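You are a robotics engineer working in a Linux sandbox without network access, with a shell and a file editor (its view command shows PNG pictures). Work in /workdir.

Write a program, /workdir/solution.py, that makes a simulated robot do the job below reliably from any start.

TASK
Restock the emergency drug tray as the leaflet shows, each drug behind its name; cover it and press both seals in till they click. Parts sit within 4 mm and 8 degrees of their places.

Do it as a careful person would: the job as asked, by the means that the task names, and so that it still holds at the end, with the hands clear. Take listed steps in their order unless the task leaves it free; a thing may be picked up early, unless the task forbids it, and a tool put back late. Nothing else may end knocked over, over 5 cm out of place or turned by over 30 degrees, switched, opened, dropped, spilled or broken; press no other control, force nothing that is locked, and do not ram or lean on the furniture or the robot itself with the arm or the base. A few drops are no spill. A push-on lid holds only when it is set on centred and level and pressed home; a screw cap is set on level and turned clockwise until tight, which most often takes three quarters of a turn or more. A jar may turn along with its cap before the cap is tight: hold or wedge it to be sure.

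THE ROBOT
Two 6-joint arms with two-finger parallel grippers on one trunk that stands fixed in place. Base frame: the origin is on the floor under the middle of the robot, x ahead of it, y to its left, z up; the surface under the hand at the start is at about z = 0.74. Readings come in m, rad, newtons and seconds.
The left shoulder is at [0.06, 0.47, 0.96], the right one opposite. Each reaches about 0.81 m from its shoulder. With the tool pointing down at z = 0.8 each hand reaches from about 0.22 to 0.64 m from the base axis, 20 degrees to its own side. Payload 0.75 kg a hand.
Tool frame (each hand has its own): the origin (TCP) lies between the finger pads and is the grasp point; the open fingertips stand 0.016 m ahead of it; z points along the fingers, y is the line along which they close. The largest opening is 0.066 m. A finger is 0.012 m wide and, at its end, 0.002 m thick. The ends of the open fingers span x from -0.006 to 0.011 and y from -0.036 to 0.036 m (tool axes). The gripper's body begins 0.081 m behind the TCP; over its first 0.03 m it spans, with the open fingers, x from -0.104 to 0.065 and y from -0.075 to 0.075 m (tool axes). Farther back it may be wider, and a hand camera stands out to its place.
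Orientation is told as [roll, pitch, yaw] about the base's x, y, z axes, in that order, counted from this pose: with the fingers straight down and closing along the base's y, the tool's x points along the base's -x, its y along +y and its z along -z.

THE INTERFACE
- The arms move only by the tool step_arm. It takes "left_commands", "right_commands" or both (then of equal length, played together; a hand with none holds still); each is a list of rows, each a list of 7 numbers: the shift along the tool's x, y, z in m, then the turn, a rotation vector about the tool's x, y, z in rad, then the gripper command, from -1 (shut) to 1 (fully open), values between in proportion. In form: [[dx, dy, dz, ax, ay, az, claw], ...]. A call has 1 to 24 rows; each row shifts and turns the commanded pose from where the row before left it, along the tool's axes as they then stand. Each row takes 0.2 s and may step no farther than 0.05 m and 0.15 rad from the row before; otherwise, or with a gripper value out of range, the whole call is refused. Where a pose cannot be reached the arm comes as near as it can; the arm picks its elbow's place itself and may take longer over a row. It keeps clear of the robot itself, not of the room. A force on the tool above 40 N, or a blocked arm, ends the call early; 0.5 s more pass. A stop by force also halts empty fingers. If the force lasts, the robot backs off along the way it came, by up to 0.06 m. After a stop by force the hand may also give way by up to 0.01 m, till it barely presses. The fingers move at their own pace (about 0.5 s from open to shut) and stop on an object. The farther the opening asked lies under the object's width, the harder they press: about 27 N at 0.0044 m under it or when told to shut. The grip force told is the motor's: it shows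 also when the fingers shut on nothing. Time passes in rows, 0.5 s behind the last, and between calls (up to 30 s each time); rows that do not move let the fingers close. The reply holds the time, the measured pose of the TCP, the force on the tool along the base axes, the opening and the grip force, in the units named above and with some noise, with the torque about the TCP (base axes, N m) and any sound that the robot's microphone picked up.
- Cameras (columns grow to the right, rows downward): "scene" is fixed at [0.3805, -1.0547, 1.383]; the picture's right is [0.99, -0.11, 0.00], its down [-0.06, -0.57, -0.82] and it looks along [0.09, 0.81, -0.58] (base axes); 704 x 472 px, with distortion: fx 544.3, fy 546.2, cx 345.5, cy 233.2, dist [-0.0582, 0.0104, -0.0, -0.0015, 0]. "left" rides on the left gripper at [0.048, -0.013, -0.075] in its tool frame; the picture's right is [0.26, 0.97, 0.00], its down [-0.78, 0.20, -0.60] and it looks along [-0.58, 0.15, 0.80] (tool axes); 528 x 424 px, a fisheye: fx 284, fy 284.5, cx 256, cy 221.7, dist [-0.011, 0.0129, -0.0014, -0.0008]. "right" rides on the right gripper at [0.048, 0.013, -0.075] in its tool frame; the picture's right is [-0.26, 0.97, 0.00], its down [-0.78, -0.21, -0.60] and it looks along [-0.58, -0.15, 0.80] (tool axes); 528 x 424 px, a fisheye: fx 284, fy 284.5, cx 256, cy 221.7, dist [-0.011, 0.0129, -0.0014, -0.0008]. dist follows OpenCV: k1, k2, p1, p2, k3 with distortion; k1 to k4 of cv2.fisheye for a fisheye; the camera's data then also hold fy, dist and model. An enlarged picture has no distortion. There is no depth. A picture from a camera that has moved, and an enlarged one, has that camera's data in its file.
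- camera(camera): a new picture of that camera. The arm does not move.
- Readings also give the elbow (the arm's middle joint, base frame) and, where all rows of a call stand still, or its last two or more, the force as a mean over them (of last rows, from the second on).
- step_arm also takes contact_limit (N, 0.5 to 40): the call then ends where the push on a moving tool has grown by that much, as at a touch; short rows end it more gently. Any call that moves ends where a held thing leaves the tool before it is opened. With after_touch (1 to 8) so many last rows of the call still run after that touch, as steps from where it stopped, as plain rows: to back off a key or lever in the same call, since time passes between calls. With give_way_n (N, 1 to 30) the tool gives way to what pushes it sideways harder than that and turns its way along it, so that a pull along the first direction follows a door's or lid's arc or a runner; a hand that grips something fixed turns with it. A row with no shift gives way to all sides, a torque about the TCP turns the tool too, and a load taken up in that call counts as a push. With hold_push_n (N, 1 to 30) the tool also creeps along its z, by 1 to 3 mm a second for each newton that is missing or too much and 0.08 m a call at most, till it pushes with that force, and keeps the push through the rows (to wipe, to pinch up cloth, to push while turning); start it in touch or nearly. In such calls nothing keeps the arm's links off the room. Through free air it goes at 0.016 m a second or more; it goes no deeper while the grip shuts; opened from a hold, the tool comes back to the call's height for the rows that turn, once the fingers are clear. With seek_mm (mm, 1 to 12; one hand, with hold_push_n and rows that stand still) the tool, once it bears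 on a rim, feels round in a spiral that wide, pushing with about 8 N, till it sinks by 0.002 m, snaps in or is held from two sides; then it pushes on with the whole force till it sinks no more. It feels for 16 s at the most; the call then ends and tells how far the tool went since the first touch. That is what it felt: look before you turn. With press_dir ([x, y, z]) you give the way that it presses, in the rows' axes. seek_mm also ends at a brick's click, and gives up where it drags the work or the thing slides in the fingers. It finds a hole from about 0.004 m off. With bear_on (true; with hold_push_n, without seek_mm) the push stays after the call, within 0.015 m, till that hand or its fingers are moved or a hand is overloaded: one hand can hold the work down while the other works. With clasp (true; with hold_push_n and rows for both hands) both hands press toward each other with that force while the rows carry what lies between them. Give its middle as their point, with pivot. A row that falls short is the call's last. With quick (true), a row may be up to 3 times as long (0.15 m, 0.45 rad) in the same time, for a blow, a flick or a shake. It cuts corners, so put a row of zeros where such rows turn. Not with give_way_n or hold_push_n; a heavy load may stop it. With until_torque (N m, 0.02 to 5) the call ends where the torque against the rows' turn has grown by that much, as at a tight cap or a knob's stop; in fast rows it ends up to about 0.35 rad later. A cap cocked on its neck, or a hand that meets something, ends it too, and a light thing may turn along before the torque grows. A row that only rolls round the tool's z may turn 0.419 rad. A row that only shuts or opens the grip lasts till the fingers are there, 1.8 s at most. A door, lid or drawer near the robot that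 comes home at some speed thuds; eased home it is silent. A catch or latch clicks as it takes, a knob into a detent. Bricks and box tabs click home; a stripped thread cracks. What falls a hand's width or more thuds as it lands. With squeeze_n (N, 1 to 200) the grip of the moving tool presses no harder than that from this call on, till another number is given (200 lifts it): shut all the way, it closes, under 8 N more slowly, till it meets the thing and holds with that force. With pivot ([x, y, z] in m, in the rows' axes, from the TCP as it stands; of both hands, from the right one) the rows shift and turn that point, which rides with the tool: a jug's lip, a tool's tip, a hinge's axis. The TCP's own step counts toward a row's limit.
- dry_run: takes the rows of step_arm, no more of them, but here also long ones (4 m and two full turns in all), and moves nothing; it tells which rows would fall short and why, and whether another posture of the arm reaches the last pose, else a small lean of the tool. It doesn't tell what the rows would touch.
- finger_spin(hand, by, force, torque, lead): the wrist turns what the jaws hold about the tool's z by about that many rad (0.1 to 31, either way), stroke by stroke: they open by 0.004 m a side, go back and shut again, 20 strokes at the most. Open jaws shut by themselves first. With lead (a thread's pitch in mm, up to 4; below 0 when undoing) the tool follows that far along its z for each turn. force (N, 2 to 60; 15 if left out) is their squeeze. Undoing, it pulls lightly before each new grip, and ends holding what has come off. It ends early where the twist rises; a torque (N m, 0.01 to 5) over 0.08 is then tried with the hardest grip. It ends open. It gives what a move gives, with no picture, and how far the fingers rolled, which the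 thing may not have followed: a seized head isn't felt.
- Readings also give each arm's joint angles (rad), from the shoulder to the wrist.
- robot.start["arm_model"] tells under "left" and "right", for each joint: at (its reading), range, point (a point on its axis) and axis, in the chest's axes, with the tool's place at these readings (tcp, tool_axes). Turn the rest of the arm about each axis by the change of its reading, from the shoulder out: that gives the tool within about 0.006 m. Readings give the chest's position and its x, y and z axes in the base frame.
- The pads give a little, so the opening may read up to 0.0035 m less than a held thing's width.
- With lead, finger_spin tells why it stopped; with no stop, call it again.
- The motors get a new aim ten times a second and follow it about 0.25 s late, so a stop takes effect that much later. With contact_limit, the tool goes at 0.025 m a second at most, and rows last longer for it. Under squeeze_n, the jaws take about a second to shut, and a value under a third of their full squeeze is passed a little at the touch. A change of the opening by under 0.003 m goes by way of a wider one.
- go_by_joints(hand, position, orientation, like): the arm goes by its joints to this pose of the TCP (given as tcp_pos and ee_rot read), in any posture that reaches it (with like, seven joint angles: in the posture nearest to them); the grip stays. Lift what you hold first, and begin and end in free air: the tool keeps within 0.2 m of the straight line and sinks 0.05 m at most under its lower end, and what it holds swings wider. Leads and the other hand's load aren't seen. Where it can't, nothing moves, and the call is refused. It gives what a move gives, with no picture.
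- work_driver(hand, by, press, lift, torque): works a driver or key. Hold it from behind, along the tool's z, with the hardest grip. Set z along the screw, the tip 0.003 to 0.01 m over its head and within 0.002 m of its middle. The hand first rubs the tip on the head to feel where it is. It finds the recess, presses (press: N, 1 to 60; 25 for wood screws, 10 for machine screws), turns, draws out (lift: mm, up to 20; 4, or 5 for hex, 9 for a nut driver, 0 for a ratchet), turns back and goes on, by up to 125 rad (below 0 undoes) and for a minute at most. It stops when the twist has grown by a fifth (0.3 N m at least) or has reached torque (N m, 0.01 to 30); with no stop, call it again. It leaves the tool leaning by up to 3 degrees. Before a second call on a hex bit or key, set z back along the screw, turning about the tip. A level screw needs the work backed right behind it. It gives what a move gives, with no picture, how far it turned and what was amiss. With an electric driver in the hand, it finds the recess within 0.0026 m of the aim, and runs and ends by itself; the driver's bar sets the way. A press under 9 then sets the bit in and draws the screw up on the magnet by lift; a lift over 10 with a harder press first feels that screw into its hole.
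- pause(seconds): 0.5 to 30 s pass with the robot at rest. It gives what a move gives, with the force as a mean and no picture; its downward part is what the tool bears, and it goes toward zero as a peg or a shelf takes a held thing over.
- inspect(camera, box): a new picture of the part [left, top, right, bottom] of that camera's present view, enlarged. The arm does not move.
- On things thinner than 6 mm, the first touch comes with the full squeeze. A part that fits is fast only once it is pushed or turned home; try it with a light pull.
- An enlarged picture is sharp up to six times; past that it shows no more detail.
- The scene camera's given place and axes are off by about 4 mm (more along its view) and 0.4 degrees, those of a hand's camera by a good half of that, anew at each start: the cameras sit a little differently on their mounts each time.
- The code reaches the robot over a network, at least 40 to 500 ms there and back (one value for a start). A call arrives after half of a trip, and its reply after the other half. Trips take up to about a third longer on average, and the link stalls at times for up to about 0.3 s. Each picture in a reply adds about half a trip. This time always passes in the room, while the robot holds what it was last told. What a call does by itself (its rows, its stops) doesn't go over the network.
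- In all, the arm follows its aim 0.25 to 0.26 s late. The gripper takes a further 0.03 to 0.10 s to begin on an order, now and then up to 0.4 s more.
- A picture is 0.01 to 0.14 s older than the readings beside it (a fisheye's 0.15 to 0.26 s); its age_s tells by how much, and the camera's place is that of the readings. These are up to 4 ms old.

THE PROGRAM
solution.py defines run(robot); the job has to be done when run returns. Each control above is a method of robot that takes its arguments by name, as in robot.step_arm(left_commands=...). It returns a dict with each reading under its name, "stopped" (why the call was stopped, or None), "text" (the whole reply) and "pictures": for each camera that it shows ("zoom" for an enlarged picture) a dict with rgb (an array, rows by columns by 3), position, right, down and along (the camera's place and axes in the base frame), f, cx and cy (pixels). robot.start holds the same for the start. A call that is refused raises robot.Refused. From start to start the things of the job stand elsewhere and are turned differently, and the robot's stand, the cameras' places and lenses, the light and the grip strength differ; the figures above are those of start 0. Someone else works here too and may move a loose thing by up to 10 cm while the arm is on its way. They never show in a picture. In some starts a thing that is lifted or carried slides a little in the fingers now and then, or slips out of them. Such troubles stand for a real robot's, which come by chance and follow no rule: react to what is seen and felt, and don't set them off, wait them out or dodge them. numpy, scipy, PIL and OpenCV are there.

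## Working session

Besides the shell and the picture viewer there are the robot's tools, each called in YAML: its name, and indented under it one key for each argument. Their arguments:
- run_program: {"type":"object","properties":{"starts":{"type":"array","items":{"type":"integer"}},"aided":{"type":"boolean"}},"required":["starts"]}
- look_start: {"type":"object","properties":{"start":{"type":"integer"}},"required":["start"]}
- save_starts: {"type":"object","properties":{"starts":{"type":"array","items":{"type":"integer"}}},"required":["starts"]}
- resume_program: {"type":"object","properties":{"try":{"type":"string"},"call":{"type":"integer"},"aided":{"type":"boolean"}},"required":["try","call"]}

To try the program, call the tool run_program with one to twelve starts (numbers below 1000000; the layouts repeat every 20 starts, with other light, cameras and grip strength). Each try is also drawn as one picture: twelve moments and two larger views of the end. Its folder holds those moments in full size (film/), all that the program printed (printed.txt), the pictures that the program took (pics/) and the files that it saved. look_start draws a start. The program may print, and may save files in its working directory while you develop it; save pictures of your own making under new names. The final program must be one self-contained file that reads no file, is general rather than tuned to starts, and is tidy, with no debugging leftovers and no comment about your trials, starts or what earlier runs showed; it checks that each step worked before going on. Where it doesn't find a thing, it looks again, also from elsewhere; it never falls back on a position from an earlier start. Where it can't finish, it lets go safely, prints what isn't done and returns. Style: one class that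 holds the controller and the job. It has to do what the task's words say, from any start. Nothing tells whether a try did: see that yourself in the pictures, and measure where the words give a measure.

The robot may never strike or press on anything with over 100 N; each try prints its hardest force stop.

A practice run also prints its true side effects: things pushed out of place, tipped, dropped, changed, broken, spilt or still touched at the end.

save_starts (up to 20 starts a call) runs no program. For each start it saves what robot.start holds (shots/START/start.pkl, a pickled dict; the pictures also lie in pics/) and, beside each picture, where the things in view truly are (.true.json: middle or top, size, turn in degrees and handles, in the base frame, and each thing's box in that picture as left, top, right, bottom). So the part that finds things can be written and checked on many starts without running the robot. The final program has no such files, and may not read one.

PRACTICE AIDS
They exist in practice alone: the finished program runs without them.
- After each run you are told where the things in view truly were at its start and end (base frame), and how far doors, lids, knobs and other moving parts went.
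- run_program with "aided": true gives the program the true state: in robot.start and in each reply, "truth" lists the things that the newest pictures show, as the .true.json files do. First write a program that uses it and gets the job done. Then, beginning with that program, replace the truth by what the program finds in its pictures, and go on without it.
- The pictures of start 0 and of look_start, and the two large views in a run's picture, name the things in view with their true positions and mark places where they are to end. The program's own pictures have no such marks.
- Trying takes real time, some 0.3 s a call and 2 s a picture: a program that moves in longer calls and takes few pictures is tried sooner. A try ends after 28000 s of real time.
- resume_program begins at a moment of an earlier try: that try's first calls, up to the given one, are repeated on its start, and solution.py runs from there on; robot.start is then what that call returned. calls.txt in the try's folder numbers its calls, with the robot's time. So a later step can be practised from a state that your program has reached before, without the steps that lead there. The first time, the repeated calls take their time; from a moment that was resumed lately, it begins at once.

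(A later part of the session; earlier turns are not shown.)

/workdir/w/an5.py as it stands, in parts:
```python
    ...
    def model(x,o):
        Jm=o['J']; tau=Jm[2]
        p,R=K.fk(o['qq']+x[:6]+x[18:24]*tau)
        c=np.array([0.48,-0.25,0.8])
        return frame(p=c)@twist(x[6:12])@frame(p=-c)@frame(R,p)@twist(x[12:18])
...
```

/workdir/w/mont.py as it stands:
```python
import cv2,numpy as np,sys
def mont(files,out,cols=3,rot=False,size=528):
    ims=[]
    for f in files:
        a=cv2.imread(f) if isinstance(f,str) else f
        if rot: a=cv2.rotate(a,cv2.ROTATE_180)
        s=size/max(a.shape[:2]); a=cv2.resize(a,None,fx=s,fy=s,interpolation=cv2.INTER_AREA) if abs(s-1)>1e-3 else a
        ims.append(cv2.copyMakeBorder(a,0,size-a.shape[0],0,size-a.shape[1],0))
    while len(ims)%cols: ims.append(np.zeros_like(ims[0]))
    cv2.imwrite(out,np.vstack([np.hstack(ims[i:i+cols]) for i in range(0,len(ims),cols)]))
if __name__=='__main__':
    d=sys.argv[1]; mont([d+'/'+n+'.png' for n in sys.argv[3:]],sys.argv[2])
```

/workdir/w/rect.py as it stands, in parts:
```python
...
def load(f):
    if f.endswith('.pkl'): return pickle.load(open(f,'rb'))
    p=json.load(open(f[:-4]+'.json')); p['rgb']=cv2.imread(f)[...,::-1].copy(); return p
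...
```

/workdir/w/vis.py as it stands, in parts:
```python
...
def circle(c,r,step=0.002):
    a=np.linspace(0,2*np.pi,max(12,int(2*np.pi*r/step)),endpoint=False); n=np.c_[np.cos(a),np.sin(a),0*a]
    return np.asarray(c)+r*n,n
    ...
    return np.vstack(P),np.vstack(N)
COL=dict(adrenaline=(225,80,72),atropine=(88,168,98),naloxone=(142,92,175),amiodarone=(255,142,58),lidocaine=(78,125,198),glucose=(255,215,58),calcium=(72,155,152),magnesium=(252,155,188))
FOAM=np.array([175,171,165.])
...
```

View /workdir/w/a.png

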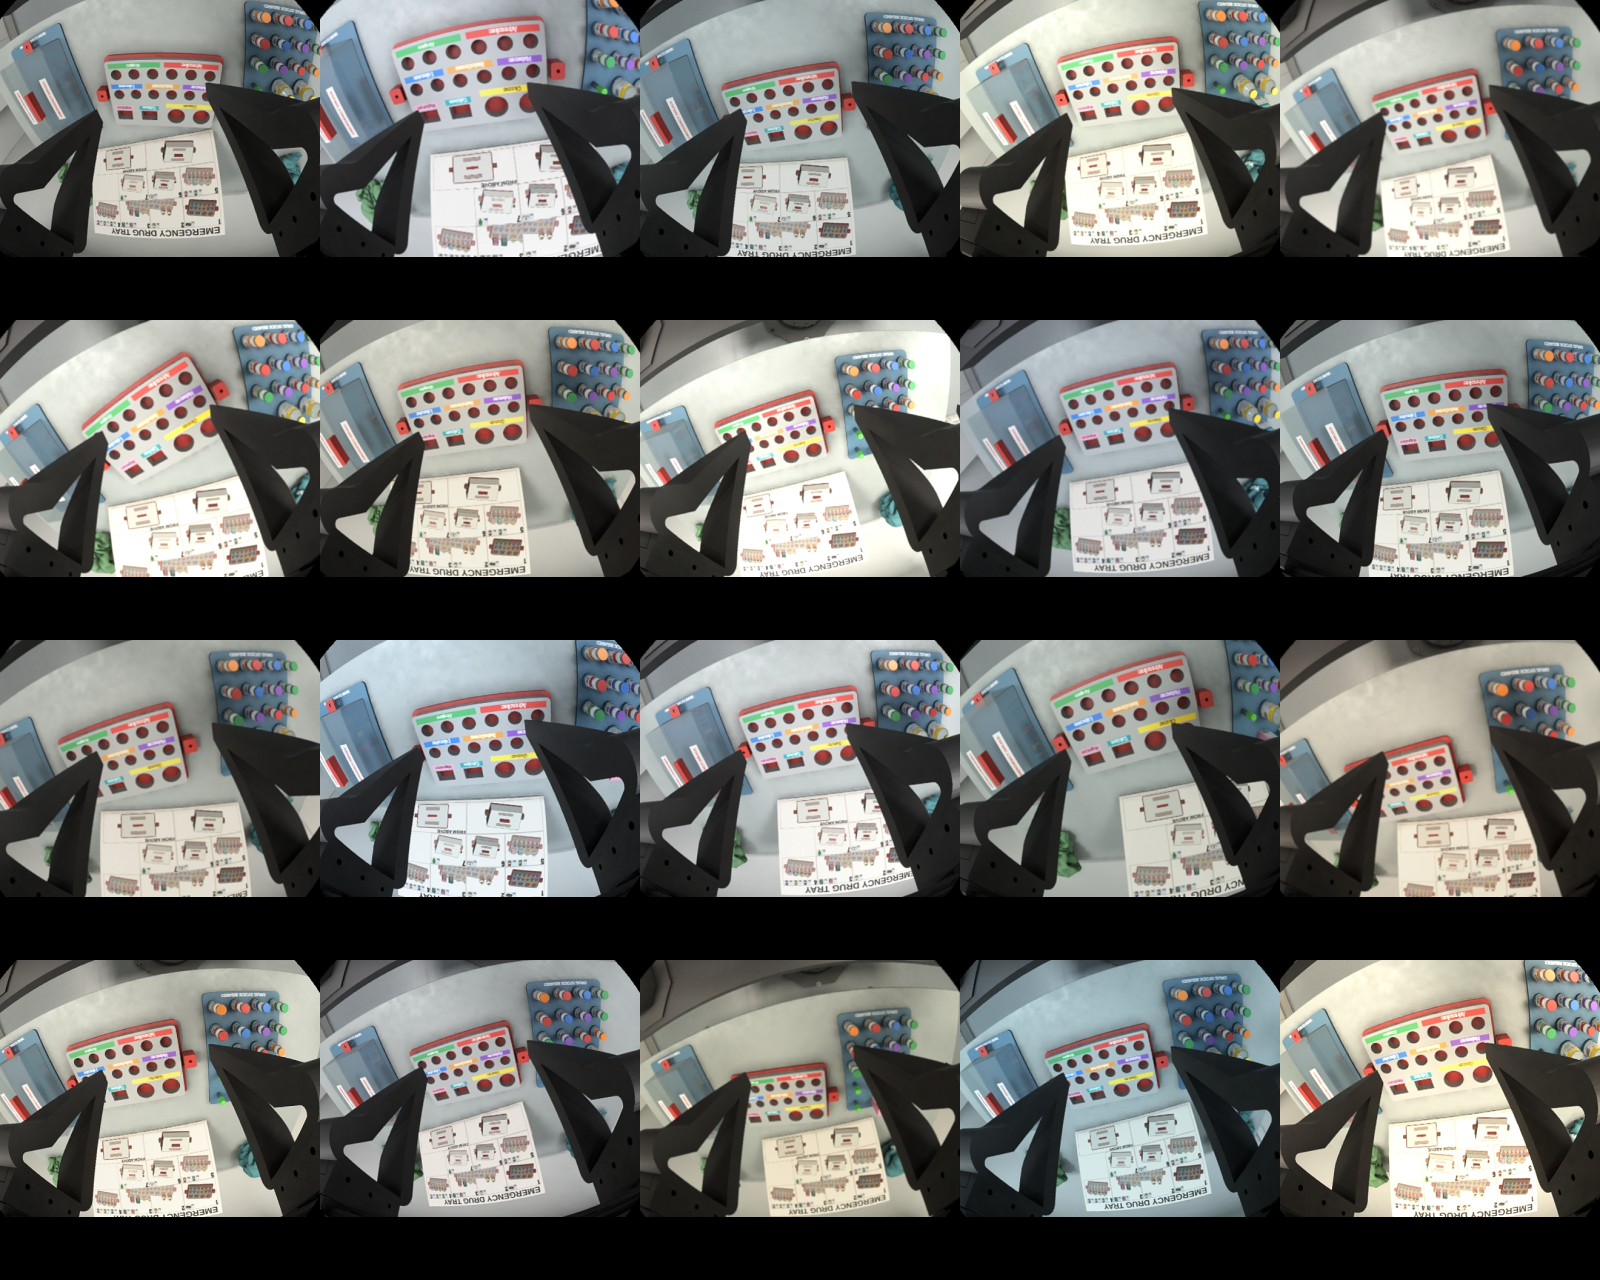

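```bash
cd /workdir; mkdir -p src; cat > src/10_geom.py <<'EOF'
from types import SimpleNamespace as Record

import cv2
import numpy as np
from scipy.optimize import least_squares
from scipy.spatial.transform import Rotation

MM = 1e-3
DEG = np.pi / 180
UP = np.array([0.0, 0.0, 1.0])
DOWNWARD = np.diag([-1.0, 1.0, -1.0])


# ---------------------------------------------------------------- frames

def frame(rotation=None, at=(0, 0, 0)):
    pose = np.eye(4)
    pose[:3, 3] = at
    if rotation is not None:
        pose[:3, :3] = rotation
    return pose


def shift(x=0.0, y=0.0, z=0.0):
    return frame(at=(x, y, z))


def inv(pose):
    return frame(pose[:3, :3].T, -pose[:3, :3].T @ pose[:3, 3])


def carry(pose, points):
    return np.asarray(points) @ pose[:3, :3].T + pose[:3, 3]


def twist(x):
    return frame(cv2.Rodrigues(np.asarray(x[3:], float))[0], x[:3])


def untwist(pose):
    return np.r_[pose[:3, 3], Rotation.from_matrix(pose[:3, :3]).as_rotvec()]


def yawed(angle, at=(0, 0, 0)):
    return twist([*at, 0, 0, angle])


def yaw_of(pose):
    return np.arctan2(pose[1, 0], pose[0, 0])


def lean_of(pose):
    return np.arccos(np.clip(pose[2, 2], -1, 1))


def wrap(angle, period=2 * np.pi):
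    return (angle + period / 2) % period - period / 2


def unit(vectors):
    return vectors / (np.linalg.norm(vectors, axis=-1, keepdims=True) + 1e-12)


def aimed(heading, tilt, at=(0, 0, 0)):
    """Tool pose whose fingers close level and point down, leaning toward the heading."""
    return yawed(heading, at) @ twist([0, 0, 0, 0, -tilt, 0]) @ frame(DOWNWARD)


# ---------------------------------------------------------------- arm model

JOINTS = [0, 1, 3, 4, 5, 6]


def make_chain(model, chest):
    axes = unit(np.array(model["axis"], float)[JOINTS])
    tool = Rotation.from_matrix(np.array(model["tool_axes"]).T).as_matrix()
    return Record(at=np.array(model["at"])[JOINTS], limits=np.array(model["range"])[JOINTS],
                  points=np.array(model["point"])[JOINTS] + chest, axes=axes,
                  tool=frame(tool, np.array(model["tcp"]) + chest))


def forward(chain, angles, jacobian=False):
    pose, axes, points = np.eye(4), [], []
    for axis, point, angle in zip(chain.axes, chain.points, angles - chain.at):
        axes.append(pose[:3, :3] @ axis)
        points.append(carry(pose, point))
        turn = cv2.Rodrigues(axis * angle)[0]
        pose = pose @ frame(turn, point - turn @ point)
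    pose = pose @ chain.tool
    if jacobian:
        return pose, np.vstack([np.cross(axes, pose[:3, 3] - np.array(points)).T, np.array(axes).T])
    return pose


def inverse(chain, goal, angles):
    """Joint angles near the given ones that reach the goal, and how far they miss it."""
    angles = np.array(angles, float)
    for _ in range(60):
        pose, jacobian = forward(chain, angles, True)
        error = np.r_[goal[:3, 3] - pose[:3, 3], cv2.Rodrigues(goal[:3, :3] @ pose[:3, :3].T)[0].ravel()]
        if np.abs(error).max() < 2e-5:
            break
        step = np.linalg.solve(jacobian.T @ jacobian + 1e-6 * np.eye(6), jacobian.T @ error)
        angles = np.clip(angles + step * min(1, 0.3 / np.abs(step).max()), *chain.limits.T)
    return angles, np.abs(error).max()
EOF
cat > src/20_vision.py <<'EOF'


# ---------------------------------------------------------------- pictures

# Middle hue (degrees), half width of the hue band and least saturation of each colour.
HUES = dict(adrenaline=(2, 14, 0.30), amiodarone=(31, 15, 0.22), glucose=(56, 14, 0.20),
            atropine=(135, 18, 0.22), calcium=(184, 14, 0.25), lidocaine=(216, 14, 0.35),
            naloxone=(269, 17, 0.25), magnesium=(322, 32, 0.08), seal=(116, 18, 0.30))
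DARK, LIGHT, BLACK = (-1, 0, 0), (-2, 0, 0), (-3, 0, 0)


def white_balance(rgb):
    """Channel gains that turn the picture's many grey surfaces neutral."""
    pixels = np.asarray(rgb, np.float32).reshape(-1, 3)[::7]
    pixels = pixels[(pixels.min(1) > 70) & (pixels.max(1) < 248)]
    gain = np.ones(3, np.float32)
    for limit in (0.35, 0.15, 0.08):
        seen = pixels * gain
        grey = seen[np.ptp(seen, axis=1) < limit * seen.max(1)]
        if len(grey) > 200:
            tint = np.median(grey / grey.mean(1, keepdims=True), axis=0)
            gain = gain / tint
    return gain


def make_view(picture, gain, pose):
    rgb = np.asarray(picture["rgb"])
    image = cv2.GaussianBlur(rgb.astype(np.float32), (0, 0), 0.7) * gain
    return Record(rgb=rgb, image=image, pose=pose, model=picture.get("model"), dist=picture.get("dist"),
                  focal=np.array([picture["f"], picture.get("fy", picture["f"])]),
                  centre=np.array([picture["cx"], picture["cy"]]), size=np.array(rgb.shape[1::-1]))


def fisheye_gain(angle, k):
    return 1 + k[0] * angle ** 2 + k[1] * angle ** 4 + k[2] * angle ** 6 + k[3] * angle ** 8


def project(view, points):
    seen = carry(inv(view.pose), points)
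    if view.model == "fisheye":
        radius = np.linalg.norm(seen[..., :2], axis=-1, keepdims=True) + 1e-12
        angle = np.minimum(np.arctan2(radius, seen[..., 2:]), 1.5)
        flat = seen[..., :2] / radius * angle * fisheye_gain(angle, view.dist)
    else:
        flat = seen[..., :2] / np.maximum(seen[..., 2:], MM)
        if view.model == "radial":
            square = np.minimum((flat ** 2).sum(-1, keepdims=True), 2)
            flat = flat * (1 + view.dist[0] * square + view.dist[1] * square ** 2)
    return flat * view.focal + view.centre


def in_picture(view, pixels, margin=4):
    return ((pixels > margin) & (pixels < view.size - 1 - margin)).all(-1)


def sample(view, pixels):
    grid = np.asarray(pixels, np.float32)
    colours = cv2.remap(view.image, grid.reshape(len(grid), -1, 2), None, cv2.INTER_LINEAR)
    return colours.reshape(grid.shape[:-1] + (3,))


def to_hsv(colours):
    flat = np.ascontiguousarray(colours, np.float32).reshape(1, -1, 3)
    return cv2.cvtColor(flat, cv2.COLOR_RGB2HSV).reshape(colours.shape)


def ramp(value, low, high):
    return np.clip((value - low) / (high - low), 0, 1)


def likeness(hsv, tone):
    """How much each colour looks like the tone, from 0 to 1."""
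    hue, width, saturation = tone
    off = np.abs(wrap(hsv[..., 0] - hue, 360))
    return (ramp(off, 1.3 * width + 1e-3, 0.7 * width) * ramp(hsv[..., 1], 0.6 * saturation, saturation + 1e-3)
            * ramp(hsv[..., 2], 35, 55))


def top_view(view, middle, height, span, step):
    """The picture laid onto a level plane: its colours and the place of each of them."""
    ticks = np.arange(-span, span + step / 2, step)
    places = np.stack([*np.meshgrid(middle[0] + ticks, middle[1] + ticks), np.full((len(ticks),) * 2, height)], -1)
    pixels = project(view, places)
    return sample(view, pixels) * in_picture(view, pixels, 1)[..., None], places


# ---------------------------------------------------------------- outlines
# An outline is an array with a row for each edge point: place, direction along the edge,
# direction out of the shape, and the tone that the shape has.

def edge(points, along, outward, tone):
    return np.hstack([np.broadcast_to(np.asarray(part, float), (len(points), 3))
                      for part in (points, along, outward, tone)])


def arc(middle, radius, tone, first=0.0, last=2 * np.pi, step=2 * MM):
    count = max(10, int((last - first) * radius / step))
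    angles = first + (last - first) * (np.arange(count) + 0.5) / count
    outward = np.c_[np.cos(angles), np.sin(angles), np.zeros(count)]
    return edge(np.asarray(middle) + radius * outward, np.cross(UP, outward), outward, tone)


def line(start, end, outward, tone, step=2 * MM):
    start, end = np.asarray(start, float), np.asarray(end, float)
    count = max(3, int(np.linalg.norm(end - start) / step))
    return edge(start + (end - start) * ((np.arange(count) + 0.5) / count)[:, None], unit(end - start), outward, tone)


def rectangle(middle, length, width, tone, step=2 * MM, corner=0.5 * MM):
    half, sides = np.array([length / 2, width / 2, 0]), []
    for outward in np.array([[1, 0, 0], [0, 1, 0], [-1, 0, 0], [0, -1, 0]]):
        along = np.cross(UP, outward) * (half - corner)
        sides.append(line(middle + outward * half - along, middle + outward * half + along, outward, tone, step))
    return np.vstack(sides)


def placed(pose, outline):
    turn = pose[:3, :3].T
    return np.hstack([carry(pose, outline[:, :3]), outline[:, 3:6] @ turn, outline[:, 6:9] @ turn, outline[:, 9:]])


def cylinder(eye, radius, low, high, tone, parts="top sides foot", step=MM):
    """The silhouette of an upright cylinder, seen from an eye above it."""
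    toward = np.arctan2(eye[1], eye[0])
    half = np.arccos(min(radius / max(np.hypot(eye[0], eye[1]), 1e-6), 1))
    pieces = []
    if "top" in parts:
        pieces.append(arc([0, 0, high], radius, tone, toward + half, toward + 2 * np.pi - half, step))
    if half > 0.2 and "foot" in parts:
        pieces.append(arc([0, 0, low], radius, tone, toward - half, toward + half, step))
    if half > 0.2 and "sides" in parts:
        for angle in (toward - half, toward + half):
            outward = np.array([np.cos(angle), np.sin(angle), 0])
            pieces.append(line(radius * outward + low * UP, radius * outward + high * UP, outward, tone, step))
    return np.vstack(pieces) if pieces else np.zeros((0, 12))


def find_edges(view, outline, reach):
    """For each outline point, the matching edge within reach pixels across it."""
    pixels = project(view, outline[:, :3])
    along = unit(project(view, outline[:, :3] + 0.1 * MM * outline[:, 3:6]) - pixels)
    normal = along[:, ::-1] * [1, -1]
    normal *= np.sign(((project(view, outline[:, :3] + 0.1 * MM * outline[:, 6:9]) - pixels) * normal).sum(1))[:, None]
    offsets = np.arange(-reach - 3.0, reach + 4.0)
    across = pixels[:, None] + offsets[:, None] * normal[:, None]
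    profile = sum(sample(view, across + k * along[:, None]) for k in (-1, 0, 1)) / 3
    inner, outer = (profile[:, :-6] + profile[:, 1:-5]) / 2, (profile[:, 6:] + profile[:, 5:-1]) / 2
    a, b = to_hsv(inner), to_hsv(outer)
    tone = outline[:, 9:].T[:, :, None]
    ratio = (inner.sum(2) + 10) / (outer.sum(2) + 10)
    match = np.select(
        [tone[0] == DARK[0], tone[0] == LIGHT[0], tone[0] == BLACK[0]],
        [ramp(ratio, 0.92, 0.75), ramp(ratio, 1.04, 1.2) * ramp(a[..., 1], 0.3, 0.15),
         ramp(ratio, 0.8, 0.55) * ramp(a[..., 2], 95, 70)],
        ramp(likeness(a, tone) - likeness(b, tone), 0.1, 0.6))
    slope = np.linalg.norm(profile[:, 2:] - profile[:, :-2], axis=2)[:, 1:-1]
    before, here, after = slope[:, :-2], slope[:, 1:-1], slope[:, 2:]
    score = (here >= before) * (here > after) * match * ramp(here, 4, 25) * (1 - 0.6 * (offsets[3:-3] / reach) ** 2)
    rows, best = np.arange(len(pixels)), score.argmax(1)
    before, here, after = before[rows, best], here[rows, best], after[rows, best]
    offset = offsets[3 + best] + np.clip(0.5 * (before - after) / np.minimum(before - 2 * here + after, -1e-6), -1, 1)
    middle = reach + 3
    visible = in_picture(view, pixels)
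    visible &= (profile[:, middle - 3:middle + 4].max(axis=(1, 2)) > 62) | (outline[:, 9] == BLACK[0])
    return pixels + offset[:, None] * normal, normal, visible & (score[rows, best] > 0.15), visible


def fit(views, outline_of, start, spread, reaches=(8, 4, 3), about=None):
    """Move a shape from its start pose until its outline lies on the edges in the pictures.

    outline_of gives the outline for an eye in the shape's frame. spread tells how far each of the six
    freedoms may be off, along and around the axes of the frame about (the start pose if left out).
    """
    about = start if about is None else about
    spread, moved = np.asarray(spread, float), np.zeros(6)

    def pose_of(x):
        return about @ twist(x * spread) @ inv(about) @ start

    for reach in reaches:
        pose, found, visible = pose_of(moved), [], 0
        for view in views:
            outline = outline_of(carry(inv(pose), view.pose[:3, 3]))
            if len(outline):
                target, normal, good, shown = find_edges(view, placed(pose, outline), reach)
                found.append((view, outline[good, :3], target[good], normal[good]))
                visible += shown.sum()
        if sum(len(points) for _, points, _, _ in found) < 8:
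            return Record(pose=start, count=0, share=0.0, doubt=spread, strain=0.0)

        def misses(x):
            at = pose_of(x)
            return np.concatenate([((project(view, carry(at, points)) - target) * normal).sum(1)
                                   for view, points, target, normal in found])

        miss = misses(moved)
        jacobian = np.array([(misses(moved + 1e-3 * step) - miss) / 1e-3 for step in np.eye(6)]).T
        for width in np.geomspace(0.7 * reach, max(0.7, 0.2 * reach), 5):
            weight = min(1, 60 / len(miss)) / 0.4 ** 2 / (1 + (miss / width) ** 2) ** 2
            information = jacobian.T @ (weight[:, None] * jacobian) + np.eye(6)
            moved = moved - np.linalg.solve(information, jacobian.T @ (weight * miss) + moved)
            miss = misses(moved)
    count = int((np.abs(miss) < 1.2).sum())
    return Record(pose=pose_of(moved), count=count, share=count / max(visible, 1), strain=np.abs(moved).max(),
                  doubt=np.sqrt(np.diag(np.linalg.inv(information))) * spread)


def find_pattern(view, patches, height, middle, span, count=3):
    """Likely level poses of a flat pattern of coloured patches (tone, x, y, length, width)."""
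    step = 4 * MM
    colours, places = top_view(view, middle, height, span, step)
    hsv = to_hsv(colours)
    maps = {tone: cv2.GaussianBlur(likeness(hsv, tone).astype(np.float32), (0, 0), 1.2) for tone, *_ in patches}
    size, found = len(places), []
    for angle in np.arange(0, 360, 4) * DEG:
        turn, total = yawed(angle)[:2, :2], np.zeros((size, size), np.float32)
        for tone, x, y, length, _ in patches:
            part = np.zeros_like(total)
            spots = np.linspace(-0.4, 0.4, 5) * length
            for spot in spots:
                dx, dy = turn @ [x + spot, y] / step
                part += cv2.warpAffine(maps[tone], np.array([[1, 0, -dx], [0, 1, -dy]]), (size, size))
            total += np.sqrt(part / len(spots))
        row, column = np.unravel_index(total.argmax(), total.shape)
        found.append((total[row, column], angle, places[row, column]))
    poses = []
    for _, angle, place in sorted(found, key=lambda entry: -entry[0]):
        if len(poses) < count and all(abs(wrap(angle - yaw_of(pose))) > 7 * DEG for pose in poses):
            poses.append(yawed(angle, place))
    return poses


# ---------------------------------------------------------------- the tray
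# Its frame lies in the middle of the foam's top, x along the names and y toward the back row.

TABLE = 0.740
FOAM = TABLE + 34 * MM
NAMES = dict(glucose=(-66, 26, 116), calcium=(34, 34, 48), magnesium=(98, 34, 48),
             naloxone=(-84, -26, 76), amiodarone=(0, -26, 76), lidocaine=(84, -26, 76),
             adrenaline=(-63, -78, 118), atropine=(63, -78, 118))
NAME_PATCHES = [(HUES[name], x * MM, y * MM, length * MM, 12 * MM) for name, (x, y, length) in NAMES.items()]
NAME_OUTLINE = np.vstack([rectangle(np.array([x, y, 0.2 * MM]), length, width, tone, 3 * MM)
                          for tone, x, y, length, width in NAME_PATCHES])
POCKETS = [("glucose", -98, 57), ("glucose", -34, 57), ("calcium", 34, 57), ("magnesium", 98, 57),
           ("naloxone", -105, -4), ("naloxone", -63, -4), ("amiodarone", -21, -4), ("amiodarone", 21, -4),
           ("lidocaine", 63, -4), ("lidocaine", 105, -4),
           ("adrenaline", -105, -56), ("adrenaline", -63, -56), ("adrenaline", -21, -56),
           ("atropine", 21, -56), ("atropine", 63, -56), ("atropine", 105, -56)]
LUG = 152 * MM


def pocket_outline(name, x, y):
    middle = np.array([x, y, 0]) * MM
    if name in ("calcium", "magnesium"):
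        return rectangle(middle, 40 * MM, 28 * MM, DARK, 3 * MM)
    return arc(middle, (21.9 if name == "glucose" else 12.8) * MM, DARK, step=3 * MM)


TRAY_OUTLINE = np.vstack([NAME_OUTLINE] + [pocket_outline(*pocket) for pocket in POCKETS])


def search_tray(view, middle, span, spread):
    best = None
    for pose in find_pattern(view, NAME_PATCHES, FOAM, middle, span):
        rough = fit([view], lambda eye: NAME_OUTLINE, pose, spread, (20, 14, 9, 6))
        found = fit([view], lambda eye: TRAY_OUTLINE, rough.pose, spread, (6, 4, 3))
        if best is None or found.count > best.count:
            best = found
        if best.share > 0.7:
            break
    return best
EOF
cat > w/t1.py <<'EOF'
import sys,json,pickle,time
exec(open('src/10_geom.py').read()+open('src/20_vision.py').read())
np.set_printoptions(linewidth=220,suppress=True,precision=2)
def truth(st):
    t=json.load(open(f'shots/{st%20}/pics/000_scene.true.json'))['things'][0]; return yawed(np.radians(t['yaw']),[*t['centre'][:2],0.774])
def readpose(p): return frame(Rotation.from_matrix(np.array([p['right'],p['down'],p['along']]).T).as_matrix(),p['position'])
if __name__=='__main__':
  for st in range(20):
    s=pickle.load(open(f'shots/{st}/start.pkl','rb')); W=truth(st); out=''
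    for c in ('right','scene'):
        p=s['pictures'][c]; g=white_balance(p['rgb']); v=make_view(p,g,readpose(p)); t=time.time()
        f=search_tray(v,[0.48,-0.15],0.42,[.05]*3+[.15,.15,.3] if c=='right' else [.03,.03,.004,.01,.01,.2])
        e=untwist(inv(W)@f.pose)
        out+=f'{c} {f.count} {f.share:.2f} {(e[:3]*1000).round(0)} {np.degrees(e[3:]).round(1)} {time.time()-t:.1f}s  '
    print(st,out)
EOF
python3 w/t1.py
```

```text
0 right 864 0.91 [-17. -38. -12.] [-5.8  5.6 -4.6] 2.9s  scene 879 0.90 [-7. -1.  1.] [0.1 0.2 0.1] 3.0s  
1 right 875 0.92 [ -1. -10.  -0.] [-1.1  2.1 -7.6] 3.1s  scene 864 0.89 [-2. -6.  4.] [0.  0.1 0.6] 3.1s  
2 right 837 0.89 [17. -7.  2.] [-0.3 -1.4 -4.2] 3.1s  scene 884 0.91 [-9. -7.  2.] [-0.2  0.2  0.5] 2.8s  
3 right 816 0.84 [-19. -20. -10.] [-4.1  3.2  1. ] 2.8s  scene 892 0.91 [-0. -3.  5.] [-0.1  0.1  0.2] 2.9s  
4 right 837 0.86 [-23.   5.   2.] [ 1.4  2.6 -0.1] 3.1s  scene 866 0.89 [ 2.  6. -3.] [-0.2 -0.5 -0.1] 2.8s  
5 right 822 0.87 [-3. 14.  4.] [ 1.5 -2.1  6.2] 3.2s  scene 883 0.90 [4. 4. 1.] [ 0.2 -0.2  0. ] 3.0s  
6 right 874 0.91 [  5. -10.  -1.] [-1.4  0.7 -3.8] 2.7s  scene 865 0.89 [-3.  9.  1.] [ 0.2  0.1 -0.3] 3.0s  
7 right 712 0.75 [32. 11.  8.] [ 0.2 -5.1 -0.3] 3.4s  scene 873 0.89 [1. 8. 3.] [ 0.4 -0.2 -0.2] 4.0s  
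8 right 860 0.91 [-20.  -1.   1.] [-0.4  2.6  1.9] 3.2s  scene 889 0.91 [ 0.  2. -1.] [-0.1 -0.2 -0.6] 3.1s  
9 right 835 0.92 [-6.  2. -2.] [ 0.8  1.8 -3. ] 3.0s  scene 878 0.90 [-4.  6. -2.] [ 0.2 -0.1  0.1] 3.3s  
10 right 756 0.91 [26.  8. 17.] [ 2.  -4.9 -1.4] 3.5s  scene 782 0.83 [3. 6. 2.] [-0.  -0.2  0.2] 3.0s  
11 right 813 0.90 [-12. -15.  -4.] [-1.5  4.8 -5.1] 4.0s  scene 418 0.46 [1. 3. 2.] [ 0.2 -0.2 -0.5] 3.9s  
12 right 826 0.87 [-8. -5. -4.] [-0.7  1.8 -0.8] 3.1s  scene 863 0.88 [ 5. -6. -4.] [-0.2 -0.4  0.3] 3.1s  
13 right 880 0.93 [-17.  -1.  -3.] [-0.   2.4  2.8] 3.0s  scene 79 0.08 [-395.  101.  -13.] [-0.7  0.  16.3] 3.1s  
14 right 588 0.84 [ 4. 15.  9.] [ 1.9 -2.2  1.3] 3.3s  scene 640 0.86 [-7. -7.  3.] [-0.1  0.1 -0.5] 2.7s  
15 right 782 0.89 [16. -2.  1.] [ 0.1 -1.8 -2.9] 3.8s  scene 868 0.89 [-8.  4.  3.] [ 0.   0.1 -0.1] 3.0s  
16 right 863 0.90 [ -5. -15. -11.] [-2.4  1.  -0.2] 3.4s  scene 855 0.88 [-0.  4. -3.] [ 0.  -0.3 -0.3] 3.4s  
17 right 772 0.87 [-1.  1. -1.] [ 0.3  0.  -1. ] 3.2s  scene 858 0.88 [-3. -5. -4.] [-0.1 -0.3  0.5] 3.5s  
18 right 843 0.89 [-11.  -8.  -8.] [-2.5  1.   2.8] 3.4s  scene 877 0.90 [-5.  1.  0.] [-0.1  0.2  0.5] 2.8s  
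19 right 829 0.85 [-19. -18.  -7.] [-2.7  4.6 -0.2] 3.3s  scene 876 0.90 [-10.  -6.  -3.] [-0.4  0.   0.2] 3.3s  
```

```bash
cd /workdir; cat > src/40_ctl.py <<'EOF'


# ---------------------------------------------------------------- the robot and its job

CAMERA_AT = dict(left=np.array([48, -13, -75]) * MM, right=np.array([48, 13, -75]) * MM)
OPEN = 66 * MM
# How far a hand's model may be off: joint zeros, the arm's footing and the camera's seat.
MODEL_SPREAD = np.r_[np.array([2, 1, 1, 6, 1.5, 6]) * DEG, [4 * MM] * 3, np.array([0.5, 0.7, 0.3]) * DEG,
                     [3 * MM] * 3, [0.3 * DEG] * 3]
WORK_MIDDLE = np.array([0.45, -0.15, 0.8])


class Restocker:
    def __init__(self, robot):
        self.robot = robot
        self.state = robot.start
        self.hands = {}
        for side in ("left", "right"):
            chain = make_chain(robot.start["arm_model"][side], np.array(robot.start["chest position"]))
            picture = robot.start["pictures"][side]
            read = self.read_pose(side)
            self.hands[side] = Record(
                side=side, chain=chain, angles=chain.at.copy(), command=read, opening=OPEN,
                model=np.zeros(18), mount=inv(read) @ self.given_pose(picture), fingers=np.eye(4),
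                gain=white_balance(picture["rgb"]), lens=picture, moved_at=-9.0,
                lag=np.array([[-4, -19, -7, -4, -6, -6], [4, 7, 9, 4, 3, 6]]) * MM)
        self.left, self.right = self.hands["left"], self.hands["right"]
        self.tray = None
        self.take(robot.start)

    # ------------------------------------------------------------ readings and the hand's model

    def read_pose(self, side):
        turn = Rotation.from_euler("xyz", self.state[side + "_ee_rot"]).as_matrix()
        return frame(turn @ DOWNWARD, self.state[side + "_tcp_pos"])

    @staticmethod
    def given_pose(picture):
        axes = np.array([picture["right"], picture["down"], picture["along"]]).T
        return frame(Rotation.from_matrix(axes).as_matrix(), picture["position"])

    def take(self, reply):
        self.state = reply
        for hand in self.hands.values():
            hand.angles = inverse(hand.chain, self.read_pose(hand.side), np.array(reply[hand.side + "_joint angles"])[JOINTS])[0]
        return reply

    @staticmethod
    def footing(model):
        return frame(at=WORK_MIDDLE) @ twist(model[6:12]) @ frame(at=-WORK_MIDDLE)

    def body(self, hand, angles, model):
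        return self.footing(model) @ forward(hand.chain, angles + model[:6]) @ twist(model[12:])

    def tool(self, hand, angles=None):
        """Where the fingers truly are."""
        return self.body(hand, hand.angles if angles is None else angles, hand.model) @ hand.fingers

    def angles_for(self, hand, goal, near=None):
        """The joint readings at which the fingers truly are at the goal, and how far they miss it."""
        model = hand.model
        wanted = inv(self.footing(model)) @ goal @ inv(twist(model[12:]) @ hand.fingers)
        angles, miss = inverse(hand.chain, wanted, (hand.angles if near is None else near) + model[:6])
        return angles - model[:6], miss

    # ------------------------------------------------------------ moving

    def rows_to(self, hand, angles, stride=35 * MM):
        start, goal = hand.command, forward(hand.chain, angles)
        way = untwist(inv(start) @ goal)
        count = int(max(1, np.ceil(np.linalg.norm(way[:3]) / stride), np.ceil(np.linalg.norm(way[3:]) / 0.13)))
        hand.command = goal
        claw = float(np.clip(2 * hand.opening / OPEN - 1, -1, 1))
        return [[*(twist(way * k / count)[:3, :3].T @ way[:3] / count).tolist(), *(way[3:] / count).tolist(), claw]
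                for k in range(count)]

    def play(self, hand, rows, **options):
        for first in range(0, len(rows), 24):
            reply = self.take(self.robot.step_arm(**{hand.side + "_commands": rows[first:first + 24]}, **options))
            if reply["stopped"]:
                break
        return reply

    def go(self, hand, *goals, stride=35 * MM, wait=0, **options):
        rows, angles = [], hand.angles
        for goal in goals:
            before = angles
            angles, miss = self.angles_for(hand, goal, angles)
            if miss > MM:
                print("out of reach", hand.side, goal[:3, 3], miss)
            lead = np.where(angles > before, hand.lag[1], hand.lag[0])
            lead = np.where(np.abs(angles - before) < 2 * MM, hand.lag.mean(0), lead)
            rows += self.rows_to(hand, angles + lead, stride)
        rows += [[0.0] * 6 + rows[-1][6:]] * wait
        return self.play(hand, rows, **options)

    def grip(self, hand, opening, **options):
        hand.opening = opening
        return self.play(hand, [[0.0] * 6 + [float(np.clip(2 * opening / OPEN - 1, -1, 1))]], **options)

    # ------------------------------------------------------------ looking

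    def view_of(self, hand, picture):
        read = self.given_pose(picture) @ inv(hand.mount)
        angles = inverse(hand.chain, read, hand.angles)[0]
        view = make_view(picture, hand.gain, self.body(hand, angles, hand.model) @ hand.mount)
        view.angles, view.hand = angles, hand
        return view

    def look(self, hand, points=None, margin=12):
        """A picture of the hand's camera, enlarged to the part that holds the points."""
        if points is None:
            return self.view_of(hand, self.robot.camera(camera=hand.side)["pictures"][hand.side])
        lens = make_view(hand.lens, 1, self.body(hand, hand.angles, hand.model) @ hand.mount)
        pixels = np.clip(project(lens, points), [70, 0], lens.size - [70, 60])
        low, high = pixels.min(0) - margin, pixels.max(0) + margin
        half = max(45, (high - low).max() / 2)
        middle = np.clip((low + high) / 2, half, lens.size - half)
        box = [int(round(value)) for value in (*(middle - half), *(middle + half))]
        return self.view_of(hand, self.robot.inspect(camera=hand.side, box=box)["pictures"]["zoom"])

    def viewpoint(self, hand, target, heading, tilt, distance, outward=14 * DEG):
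        """The tool pose from which the camera sees the target clear of the fingers."""
        pose = aimed(heading, tilt)
        sight = CAMERA_AT[hand.side] * [1, 0, 1] + distance * np.array([-np.sin(outward), 0, np.cos(outward)])
        return frame(at=target - carry(pose, sight)) @ pose

    def azimuth(self, hand, place):
        way = place - hand.chain.points[1]
        return np.arctan2(way[1], way[0])

    # ------------------------------------------------------------ learning where the hands truly are

    def solve_models(self, sights):
        """Fit both hands' models, and the tray's place, to what the cameras saw of the tray."""
        hands = list(self.hands.values())
        noise = np.array([0.3 * MM] * 3 + [0.1 * DEG] * 3)

        def unpack(x):
            return {hand.side: x[18 * k:18 * k + 18] * MODEL_SPREAD for k, hand in enumerate(hands)}, \
                yawed(x[38], [x[36], x[37], FOAM])

        def misses(x):
            models, tray = unpack(x)
            return [untwist(inv(self.body(sight.hand, sight.angles, models[sight.hand.side]) @ sight.hand.mount)
                            @ tray @ inv(sight.tray)) / noise for sight in sights]

        start = np.r_[(*(hand.model / MODEL_SPREAD for hand in hands), self.tray[:2, 3], yaw_of(self.tray))]
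        best = least_squares(lambda x: np.concatenate([*misses(x), x[:36]]), start, x_scale="jac", max_nfev=15).x
        models, self.tray = unpack(best)
        for hand in hands:
            hand.model = models[hand.side]
        return np.abs(misses(best)).max(1)

    def tray_corners(self):
        return carry(self.tray, np.array([[x, y, 0] for x in (-130, 0, 130) for y in (-90, 90)]) * MM)
EOF
cat > w/dev.py <<'EOF'


import pickle, time
np.set_printoptions(linewidth=200, suppress=True, precision=2)
class Dev(Restocker):
    n = 0
    log = []
    def view_of(self, hand, picture):
        v = super().view_of(hand, picture); self.n += 1
        pickle.dump(dict(picture=dict(picture), pose=v.pose, gain=hand.gain, side=hand.side, tool=self.tool(hand, v.angles), angles=v.angles,
                         opening=self.state[hand.side + '_opening'], tray=self.tray, tag=getattr(self, 'tag', '')), open(f'v{self.n:03d}.pkl', 'wb'))
        return v
    def take(self, reply):
        r = super().take(reply)
        self.log.append(dict({k: v for k, v in reply.items() if k not in ('pictures', 'truth')}, tag=getattr(self, 'tag', ''),
            **{s: dict(q=h.angles.copy(), cmd=inverse(h.chain, h.command, h.angles)[0], tool=self.tool(h)) for s, h in self.hands.items()}))
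        return r
    def done(self): pickle.dump(self.log, open('log.pkl', 'wb'))
    def calib(self):
        R = self.right; wide = [.05]*3+[.15, .15, .3]; sights = []
        def add(v, f):
            sights.append(Record(hand=v.hand, angles=v.angles, tray=inv(v.pose) @ f.pose))
            e = untwist(inv(self.tray) @ f.pose); m = self.solve_models(sights)
            print('sight', v.hand.side, f.count, round(f.share, 2), e[:3]*1e3, e[3:]/DEG, 'res', m.round(1))
        v = self.view_of(R, self.robot.start['pictures']['right']); f = search_tray(v, [0.48, -0.2], 0.34, wide)
        self.tray = yawed(yaw_of(f.pose), [*f.pose[:2, 3], FOAM]); add(v, f)
        c = self.tray[:3, 3]
        self.go(self.left, aimed(-0.7, 0.1, [0.30, 0.22, 1.02]))
        az = self.azimuth(R, c)
        for h, t, d in ((-0.9, 0.05, 0.26), (-0.4, 0.5, 0.25), (0.3, 0.55, 0.24), (0.8, 0.15, 0.25)):
            self.go(R, self.viewpoint(R, c, az+h, t, d), wait=2); v = self.look(R, self.tray_corners())
            add(v, fit([v], lambda eye: TRAY_OUTLINE, fit([v], lambda eye: NAME_OUTLINE, self.tray, wide, (20, 12, 6)).pose, wide, (6, 4, 3)))
        self.go(R, aimed(-0.2, 0.1, [0.36, -0.50, 1.02]))
        L = self.left
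        for k, (p, h, t) in enumerate((([0.36, -0.02, 0.97], -1.1, 0.45), ([0.30, -0.08, 0.93], -0.6, 0.5), ([0.45, 0.0, 0.95], -1.6, 0.55))):
            self.go(L, aimed(h, t, p), wait=2); v = self.look(L, self.tray_corners() if k else None)
            add(v, search_tray(v, c, 0.25, wide) if k == 0 else fit([v], lambda eye: TRAY_OUTLINE, fit([v], lambda eye: NAME_OUTLINE, self.tray, wide, (20, 12, 6)).pose, wide, (6, 4, 3)))
        for h in (R, L): print(h.side, h.model[:6]/DEG, h.model[6:9]*1e3, h.model[9:12]/DEG, h.model[12:15]*1e3, h.model[15:]/DEG)
        print('tray', self.tray[:3, 3]*1000, yaw_of(self.tray)/DEG)
EOF
cat > w/exp.py <<'EOF'
def run(robot):
    d = Dev(robot); R, L = d.right, d.left
    try:
        d.calib()
        t = robot.start['truth'][0]; off = d.tray[:3, 3]*[1, 1, 0] - np.array(t['centre'])*[1, 1, 0]; print('off', off*1000)
        P = lambda *a: np.array(a)+off
        def around(p, r): return np.array([p+np.array([x, y, z])*r for x in (-1, 1) for y in (-1, 1) for z in (-1, 1)])
        d.tag = 'stockL'
        for tgt, h, t, dist, r in ((P(.385, .055, .79), -0.8, 0.1, 0.27, .09), (P(.50, .05, .79), -0.6, 0.2, 0.27, .09), (P(.573, .09, .79), -0.2, 0.5, 0.19, .045), (P(.503, .127, .785), -0.6, 0.45, 0.17, .03), (P(.54, -.026, .775), -0.9, 0.55, 0.2, .035)):
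            d.go(L, d.viewpoint(L, tgt, h, t, dist), wait=2); d.look(L, around(tgt, r))
        d.go(L, aimed(-0.7, 0.1, [0.30, 0.25, 1.02]))
        d.tag = 'cover'
        for h, t, dist in ((0, 0.0, 0.34), (-0.9, 0.2, 0.32)):
            tgt = np.array([0.45, -0.62, 0.80]); d.go(R, d.viewpoint(R, tgt, h, t, dist), wait=2); d.look(R, around(tgt, 0.12))
        d.go(R, aimed(0.3, 0.1, [0.40, -0.3, 1.0]))
        d.tag = 'stockR'
        for tgt, h, t, dist, r in ((P(.385, .055, .79), 0.9, 0.3, 0.29, .09), (P(.50, .05, .79), 0.8, 0.4, 0.3, .09), (P(.503, -.026, .775), 0.6, 0.5, 0.16, .02), (P(.383, -.026, .775), 0.9, 0.5, 0.16, .03)):
            d.go(R, d.viewpoint(R, tgt, h, t, dist), wait=2); d.look(R, around(tgt, r))
        d.tag = 'grasp'
        g = lambda z: aimed(0.9, 0.25, P(.383, -.026, .746+z)) @ shift(z=-8*MM)
        R.opening = 0.044
        d.go(R, g(0.085), wait=2); d.look(R, around(P(.383, -.026, .78), 0.03))
        d.go(R, g(0.030), stride=0.01, wait=2); d.look(R, around(P(.383, -.026, .775), 0.03)); print('at', untwist(inv(g(0.03)) @ d.tool(R))*1000)
        r = d.grip(R, 0); print('opening', r['right_opening'], r['right_finger_force']); d.look(R, around(P(.383, -.026, .775), 0.03))
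        r = d.go(R, g(0.045), g(0.10), stride=0.015, wait=2); print('opening', r['right_opening'], r['stopped']); d.look(R); d.look(R, around(P(.383, -.026, .845), 0.03))
        k = carry(d.tray, [-0.063, -0.056, 0])
        g2 = lambda z: aimed(0.4, 0.25, k+[0, 0, 0.03+z]) @ shift(z=-8*MM)
        d.go(R, g2(0.04), g2(0.008), wait=2); d.look(R); d.look(R, around(k+[0, 0, 0.02], 0.035))
        d.go(R, g2(0.04)); d.tag = 'ramp'
        q = inverse(R.chain, R.command, R.angles)[0]
        for s in [1]*15+[-1]*24+[1]*24+[-1]*15:
            q = q+s*np.array([2, 2.5, -2.5, 2, 2, 2])*1e-3
            d.play(R, d.rows_to(R, q))
    finally: d.done()
EOF
cat src/10_geom.py src/20_vision.py src/40_ctl.py w/dev.py w/exp.py > solution.py
```

```text
(no output)
```

run_program:
  starts: [0]
  aided: true

```text
start 0: the program ran to its end; ended at 130 s after 131 calls; force stops 0; side effects: crash vial0 is still touched; picture: runs/006_start0/film.png
truly, at the start (base frame, m): emergency drug tray middle [0.503, -0.254, 0.757], turned -98.0 degrees; adrenaline vial middle [0.383, -0.026, 0.772], turned -115.0 degrees; adrenaline vial middle [0.328, 0.028, 0.772], turned -78.0 degrees; adrenaline vial middle [0.438, 0.082, 0.772], turned -91.0 degrees; atropine vial middle [0.383, 0.136, 0.772], turned -104.0 degrees; atropine vial middle [0.438, -0.026, 0.772], turned -67.0 degrees; atropine vial middle [0.328, 0.136, 0.772], turned -80.0 degrees; naloxone vial middle [0.383, 0.082, 0.772], turned -93.0 degrees; naloxone vial middle [0.438, 0.028, 0.772], turned -106.0 degrees; amiodarone vial middle [0.328, -0.026, 0.772], turned -69.0 degrees; amiodarone vial middle [0.438, 0.136, 0.772], turned -82.0 degrees; lidocaine vial middle [0.328, 0.082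, 0.772], turned -95.0 degrees; lidocaine vial middle [0.383, 0.028, 0.772], turned -108.0 degrees; glucose vial middle [0.503, 0.127, 0.782], turned -98.0 degrees; calcium carton middle [0.573, 0.125, 0.779], turned -85.0 degrees; glucose vial middle [0.503, 0.052, 0.782], turned -78.0 degrees
truly, at the end (base frame, m): emergency drug tray middle [0.503, -0.254, 0.757], turned -98.0 degrees; adrenaline vial middle [0.458, -0.181, 0.845], turned -144.0 degrees; adrenaline vial middle [0.328, 0.027, 0.772], turned -78.0 degrees; adrenaline vial middle [0.438, 0.081, 0.772], turned -91.0 degrees; atropine vial middle [0.383, 0.135, 0.772], turned -104.0 degrees; atropine vial middle [0.438, -0.027, 0.772], turned -67.0 degrees; atropine vial middle [0.328, 0.135, 0.772], turned -80.0 degrees; naloxone vial middle [0.383, 0.081, 0.772], turned -93.0 degrees; naloxone vial middle [0.438, 0.027, 0.772], turned -106.0 degrees; amiodarone vial middle [0.328, -0.027, 0.772], turned -69.0 degrees; amiodarone vial middle [0.438, 0.135, 0.772], turned -82.0 degrees; lidocaine vial middle [0.328, 0.081, 0.772], turned -95.0 degrees; lidocaine vial middle [0.383, 0.027, 0.772], turned -108.0 degrees; glucose vial middle [0.503, 0.126, 0.782], turned -98.0 degrees; calcium carton middle [0.573, 0.125, 0.779], turned -85.0 degrees; glucose vial middle [0.503, 0.051, 0.782], turned -78.0 degrees
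sight right 864 0.91 [  0.     0.   -11.88] [-6.03  5.35  0.28] res [0.]
sight right 929 0.97 [-6.12 -2.67 -1.67] [-0.29  0.01  0.26] res [0.6 0.6]
sight right 910 0.95 [-1.02 -2.21 -0.17] [-0.13  0.27  0.18] res [0.8 0.6 0.6]
sight right 904 0.96 [2.91 2.37 0.05] [ 0.44 -0.29 -0.31] res [1.2 0.4 0.8 0.4]
sight right 861 0.98 [-0.07 -0.16  0.35] [0.14 0.02 0.02] res [1.2 0.5 0.7 0.6 0.6]
sight left 864 0.89 [-18.53  -5.24   8.09] [-1.9  -3.49  5.22] res [1.2 0.5 0.7 0.6 0.6 0.1]
sight left 709 0.92 [ 1.92 -2.3   1.28] [-0.19 -0.34 -0.25] res [1.2 0.5 0.7 0.6 0.6 0.3 0.2]
sight left 949 0.97 [-1.67  1.13  1.72] [0.24 0.04 0.15] res [1.2 0.5 0.7 0.6 0.6 1.7 1.  0.8]
right [ 2.57  0.32  0.08 -7.27  0.51 -2.49] [-0.37  2.85  0.56] [-0.42 -0.57 -0.06] [-1.78  1.41  0.99] [-0.07 -0.34 -0.01]
left [ 1.02  0.22 -0.18 -2.95  1.61 -1.47] [ 0.37 -2.85  1.88] [ 0.11 -0.1   0.06] [ 0.2  -0.02  0.02] [-0.09 -0.24  0.  ]
tray [ 497.97 -254.09  774.  ] -97.77471018487114
off [-5.03 -0.09  0.  ]
at [-0.02 -0.85 -0.46  3.71 -2.02  2.48]
opening 0.0227 26.7
opening 0.0227 None
```

```bash
cd /workdir; cat > w/lib.py <<'EOF'
import sys,json,pickle,time,glob,os
sys.path.insert(0,'w')
exec(''.join(open(f).read() for f in sorted(glob.glob('src/[123]*.py'))))
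from mont import mont
np.set_printoptions(linewidth=200,suppress=True,precision=2)
def lv(run,n):
    d=pickle.load(open(f'runs/{run}/v{n:03d}.pkl','rb')); v=make_view(d['picture'],d['gain'],d['pose'])
    for k in d:
        if k not in ('picture','pose'): setattr(v,k,d[k])
    v.picture=d['picture']
    return v
def bgr(v): return np.ascontiguousarray(v.rgb[...,::-1])
def dots(im,v,X,col=(0,255,0),r=10):
    for p in project(v,X):
        if abs(p).max()<2000: cv2.circle(im,(int(p[0]*16),int(p[1]*16)),r,col,-1,cv2.LINE_AA,4)
    return im
def show(v,outline_of,pose,im=None):
    im=bgr(v) if im is None else im
    o=placed(pose,outline_of(carry(inv(pose),v.pose[:3,3]))); t,n,g,vis=find_edges(v,o,3); r=((project(v,o[:,:3])-t)*n).sum(1); g&=abs(r)<1.2
    dots(im,v,o[g,:3]); dots(im,v,o[~g&vis,:3],(255,0,255)); return im
EOF
python3 - <<'EOF'
exec(open('w/lib.py').read())
V=[lv('006_start0',n) for n in range(9,26)]
print([(i+9,v.tag) for i,v in enumerate(V)])
mont([bgr(V[i-9]) for i in (20,21,22,23,24,25)],'w/a.png')
mont([bgr(V[i-9]) for i in (11,12,13,17,18,19)],'w/b.png')
L=[d for d in pickle.load(open('runs/006_start0/log.pkl','rb')) if d['tag']=='ramp']
q=np.array([d['right']['q'] for d in L])*1e3; c=np.array([d['right']['cmd'] for d in L])*1e3
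ims=[]
for j in range(6):
    im=np.full((400,520,3),255,np.uint8); x=(q[:,j]-q[:,j].mean())*7+260; y=200-(c-q)[:,j]*8
    for k in range(-20,21,5): cv2.line(im,(0,200-8*k),(520,200-8*k),(220,220,220) if k else (0,0,0)); cv2.putText(im,str(k),(0,200-8*k),0,0.4,(0,0,0))
    for i in range(1,len(x)):
        col=[(255,0,0),(0,0,255),(0,160,0),(0,160,255)][int(i>=15)+int(i>=39)+int(i>=63)]
        cv2.line(im,(int(x[i-1]),int(y[i-1])),(int(x[i]),int(y[i])),col); cv2.circle(im,(int(x[i]),int(y[i])),2,col,-1)
    ims.append(im)
cv2.imwrite('w/c.png',np.vstack([np.hstack(ims[:3]),np.hstack(ims[3:])]))
EOF
```

```text
[(9, 'stockL'), (10, 'stockL'), (11, 'stockL'), (12, 'stockL'), (13, 'stockL'), (14, 'cover'), (15, 'cover'), (16, 'stockR'), (17, 'stockR'), (18, 'stockR'), (19, 'stockR'), (20, 'grasp'), (21, 'grasp'), (22, 'grasp'), (23, 'grasp'), (24, 'grasp'), (25, 'grasp')]
```

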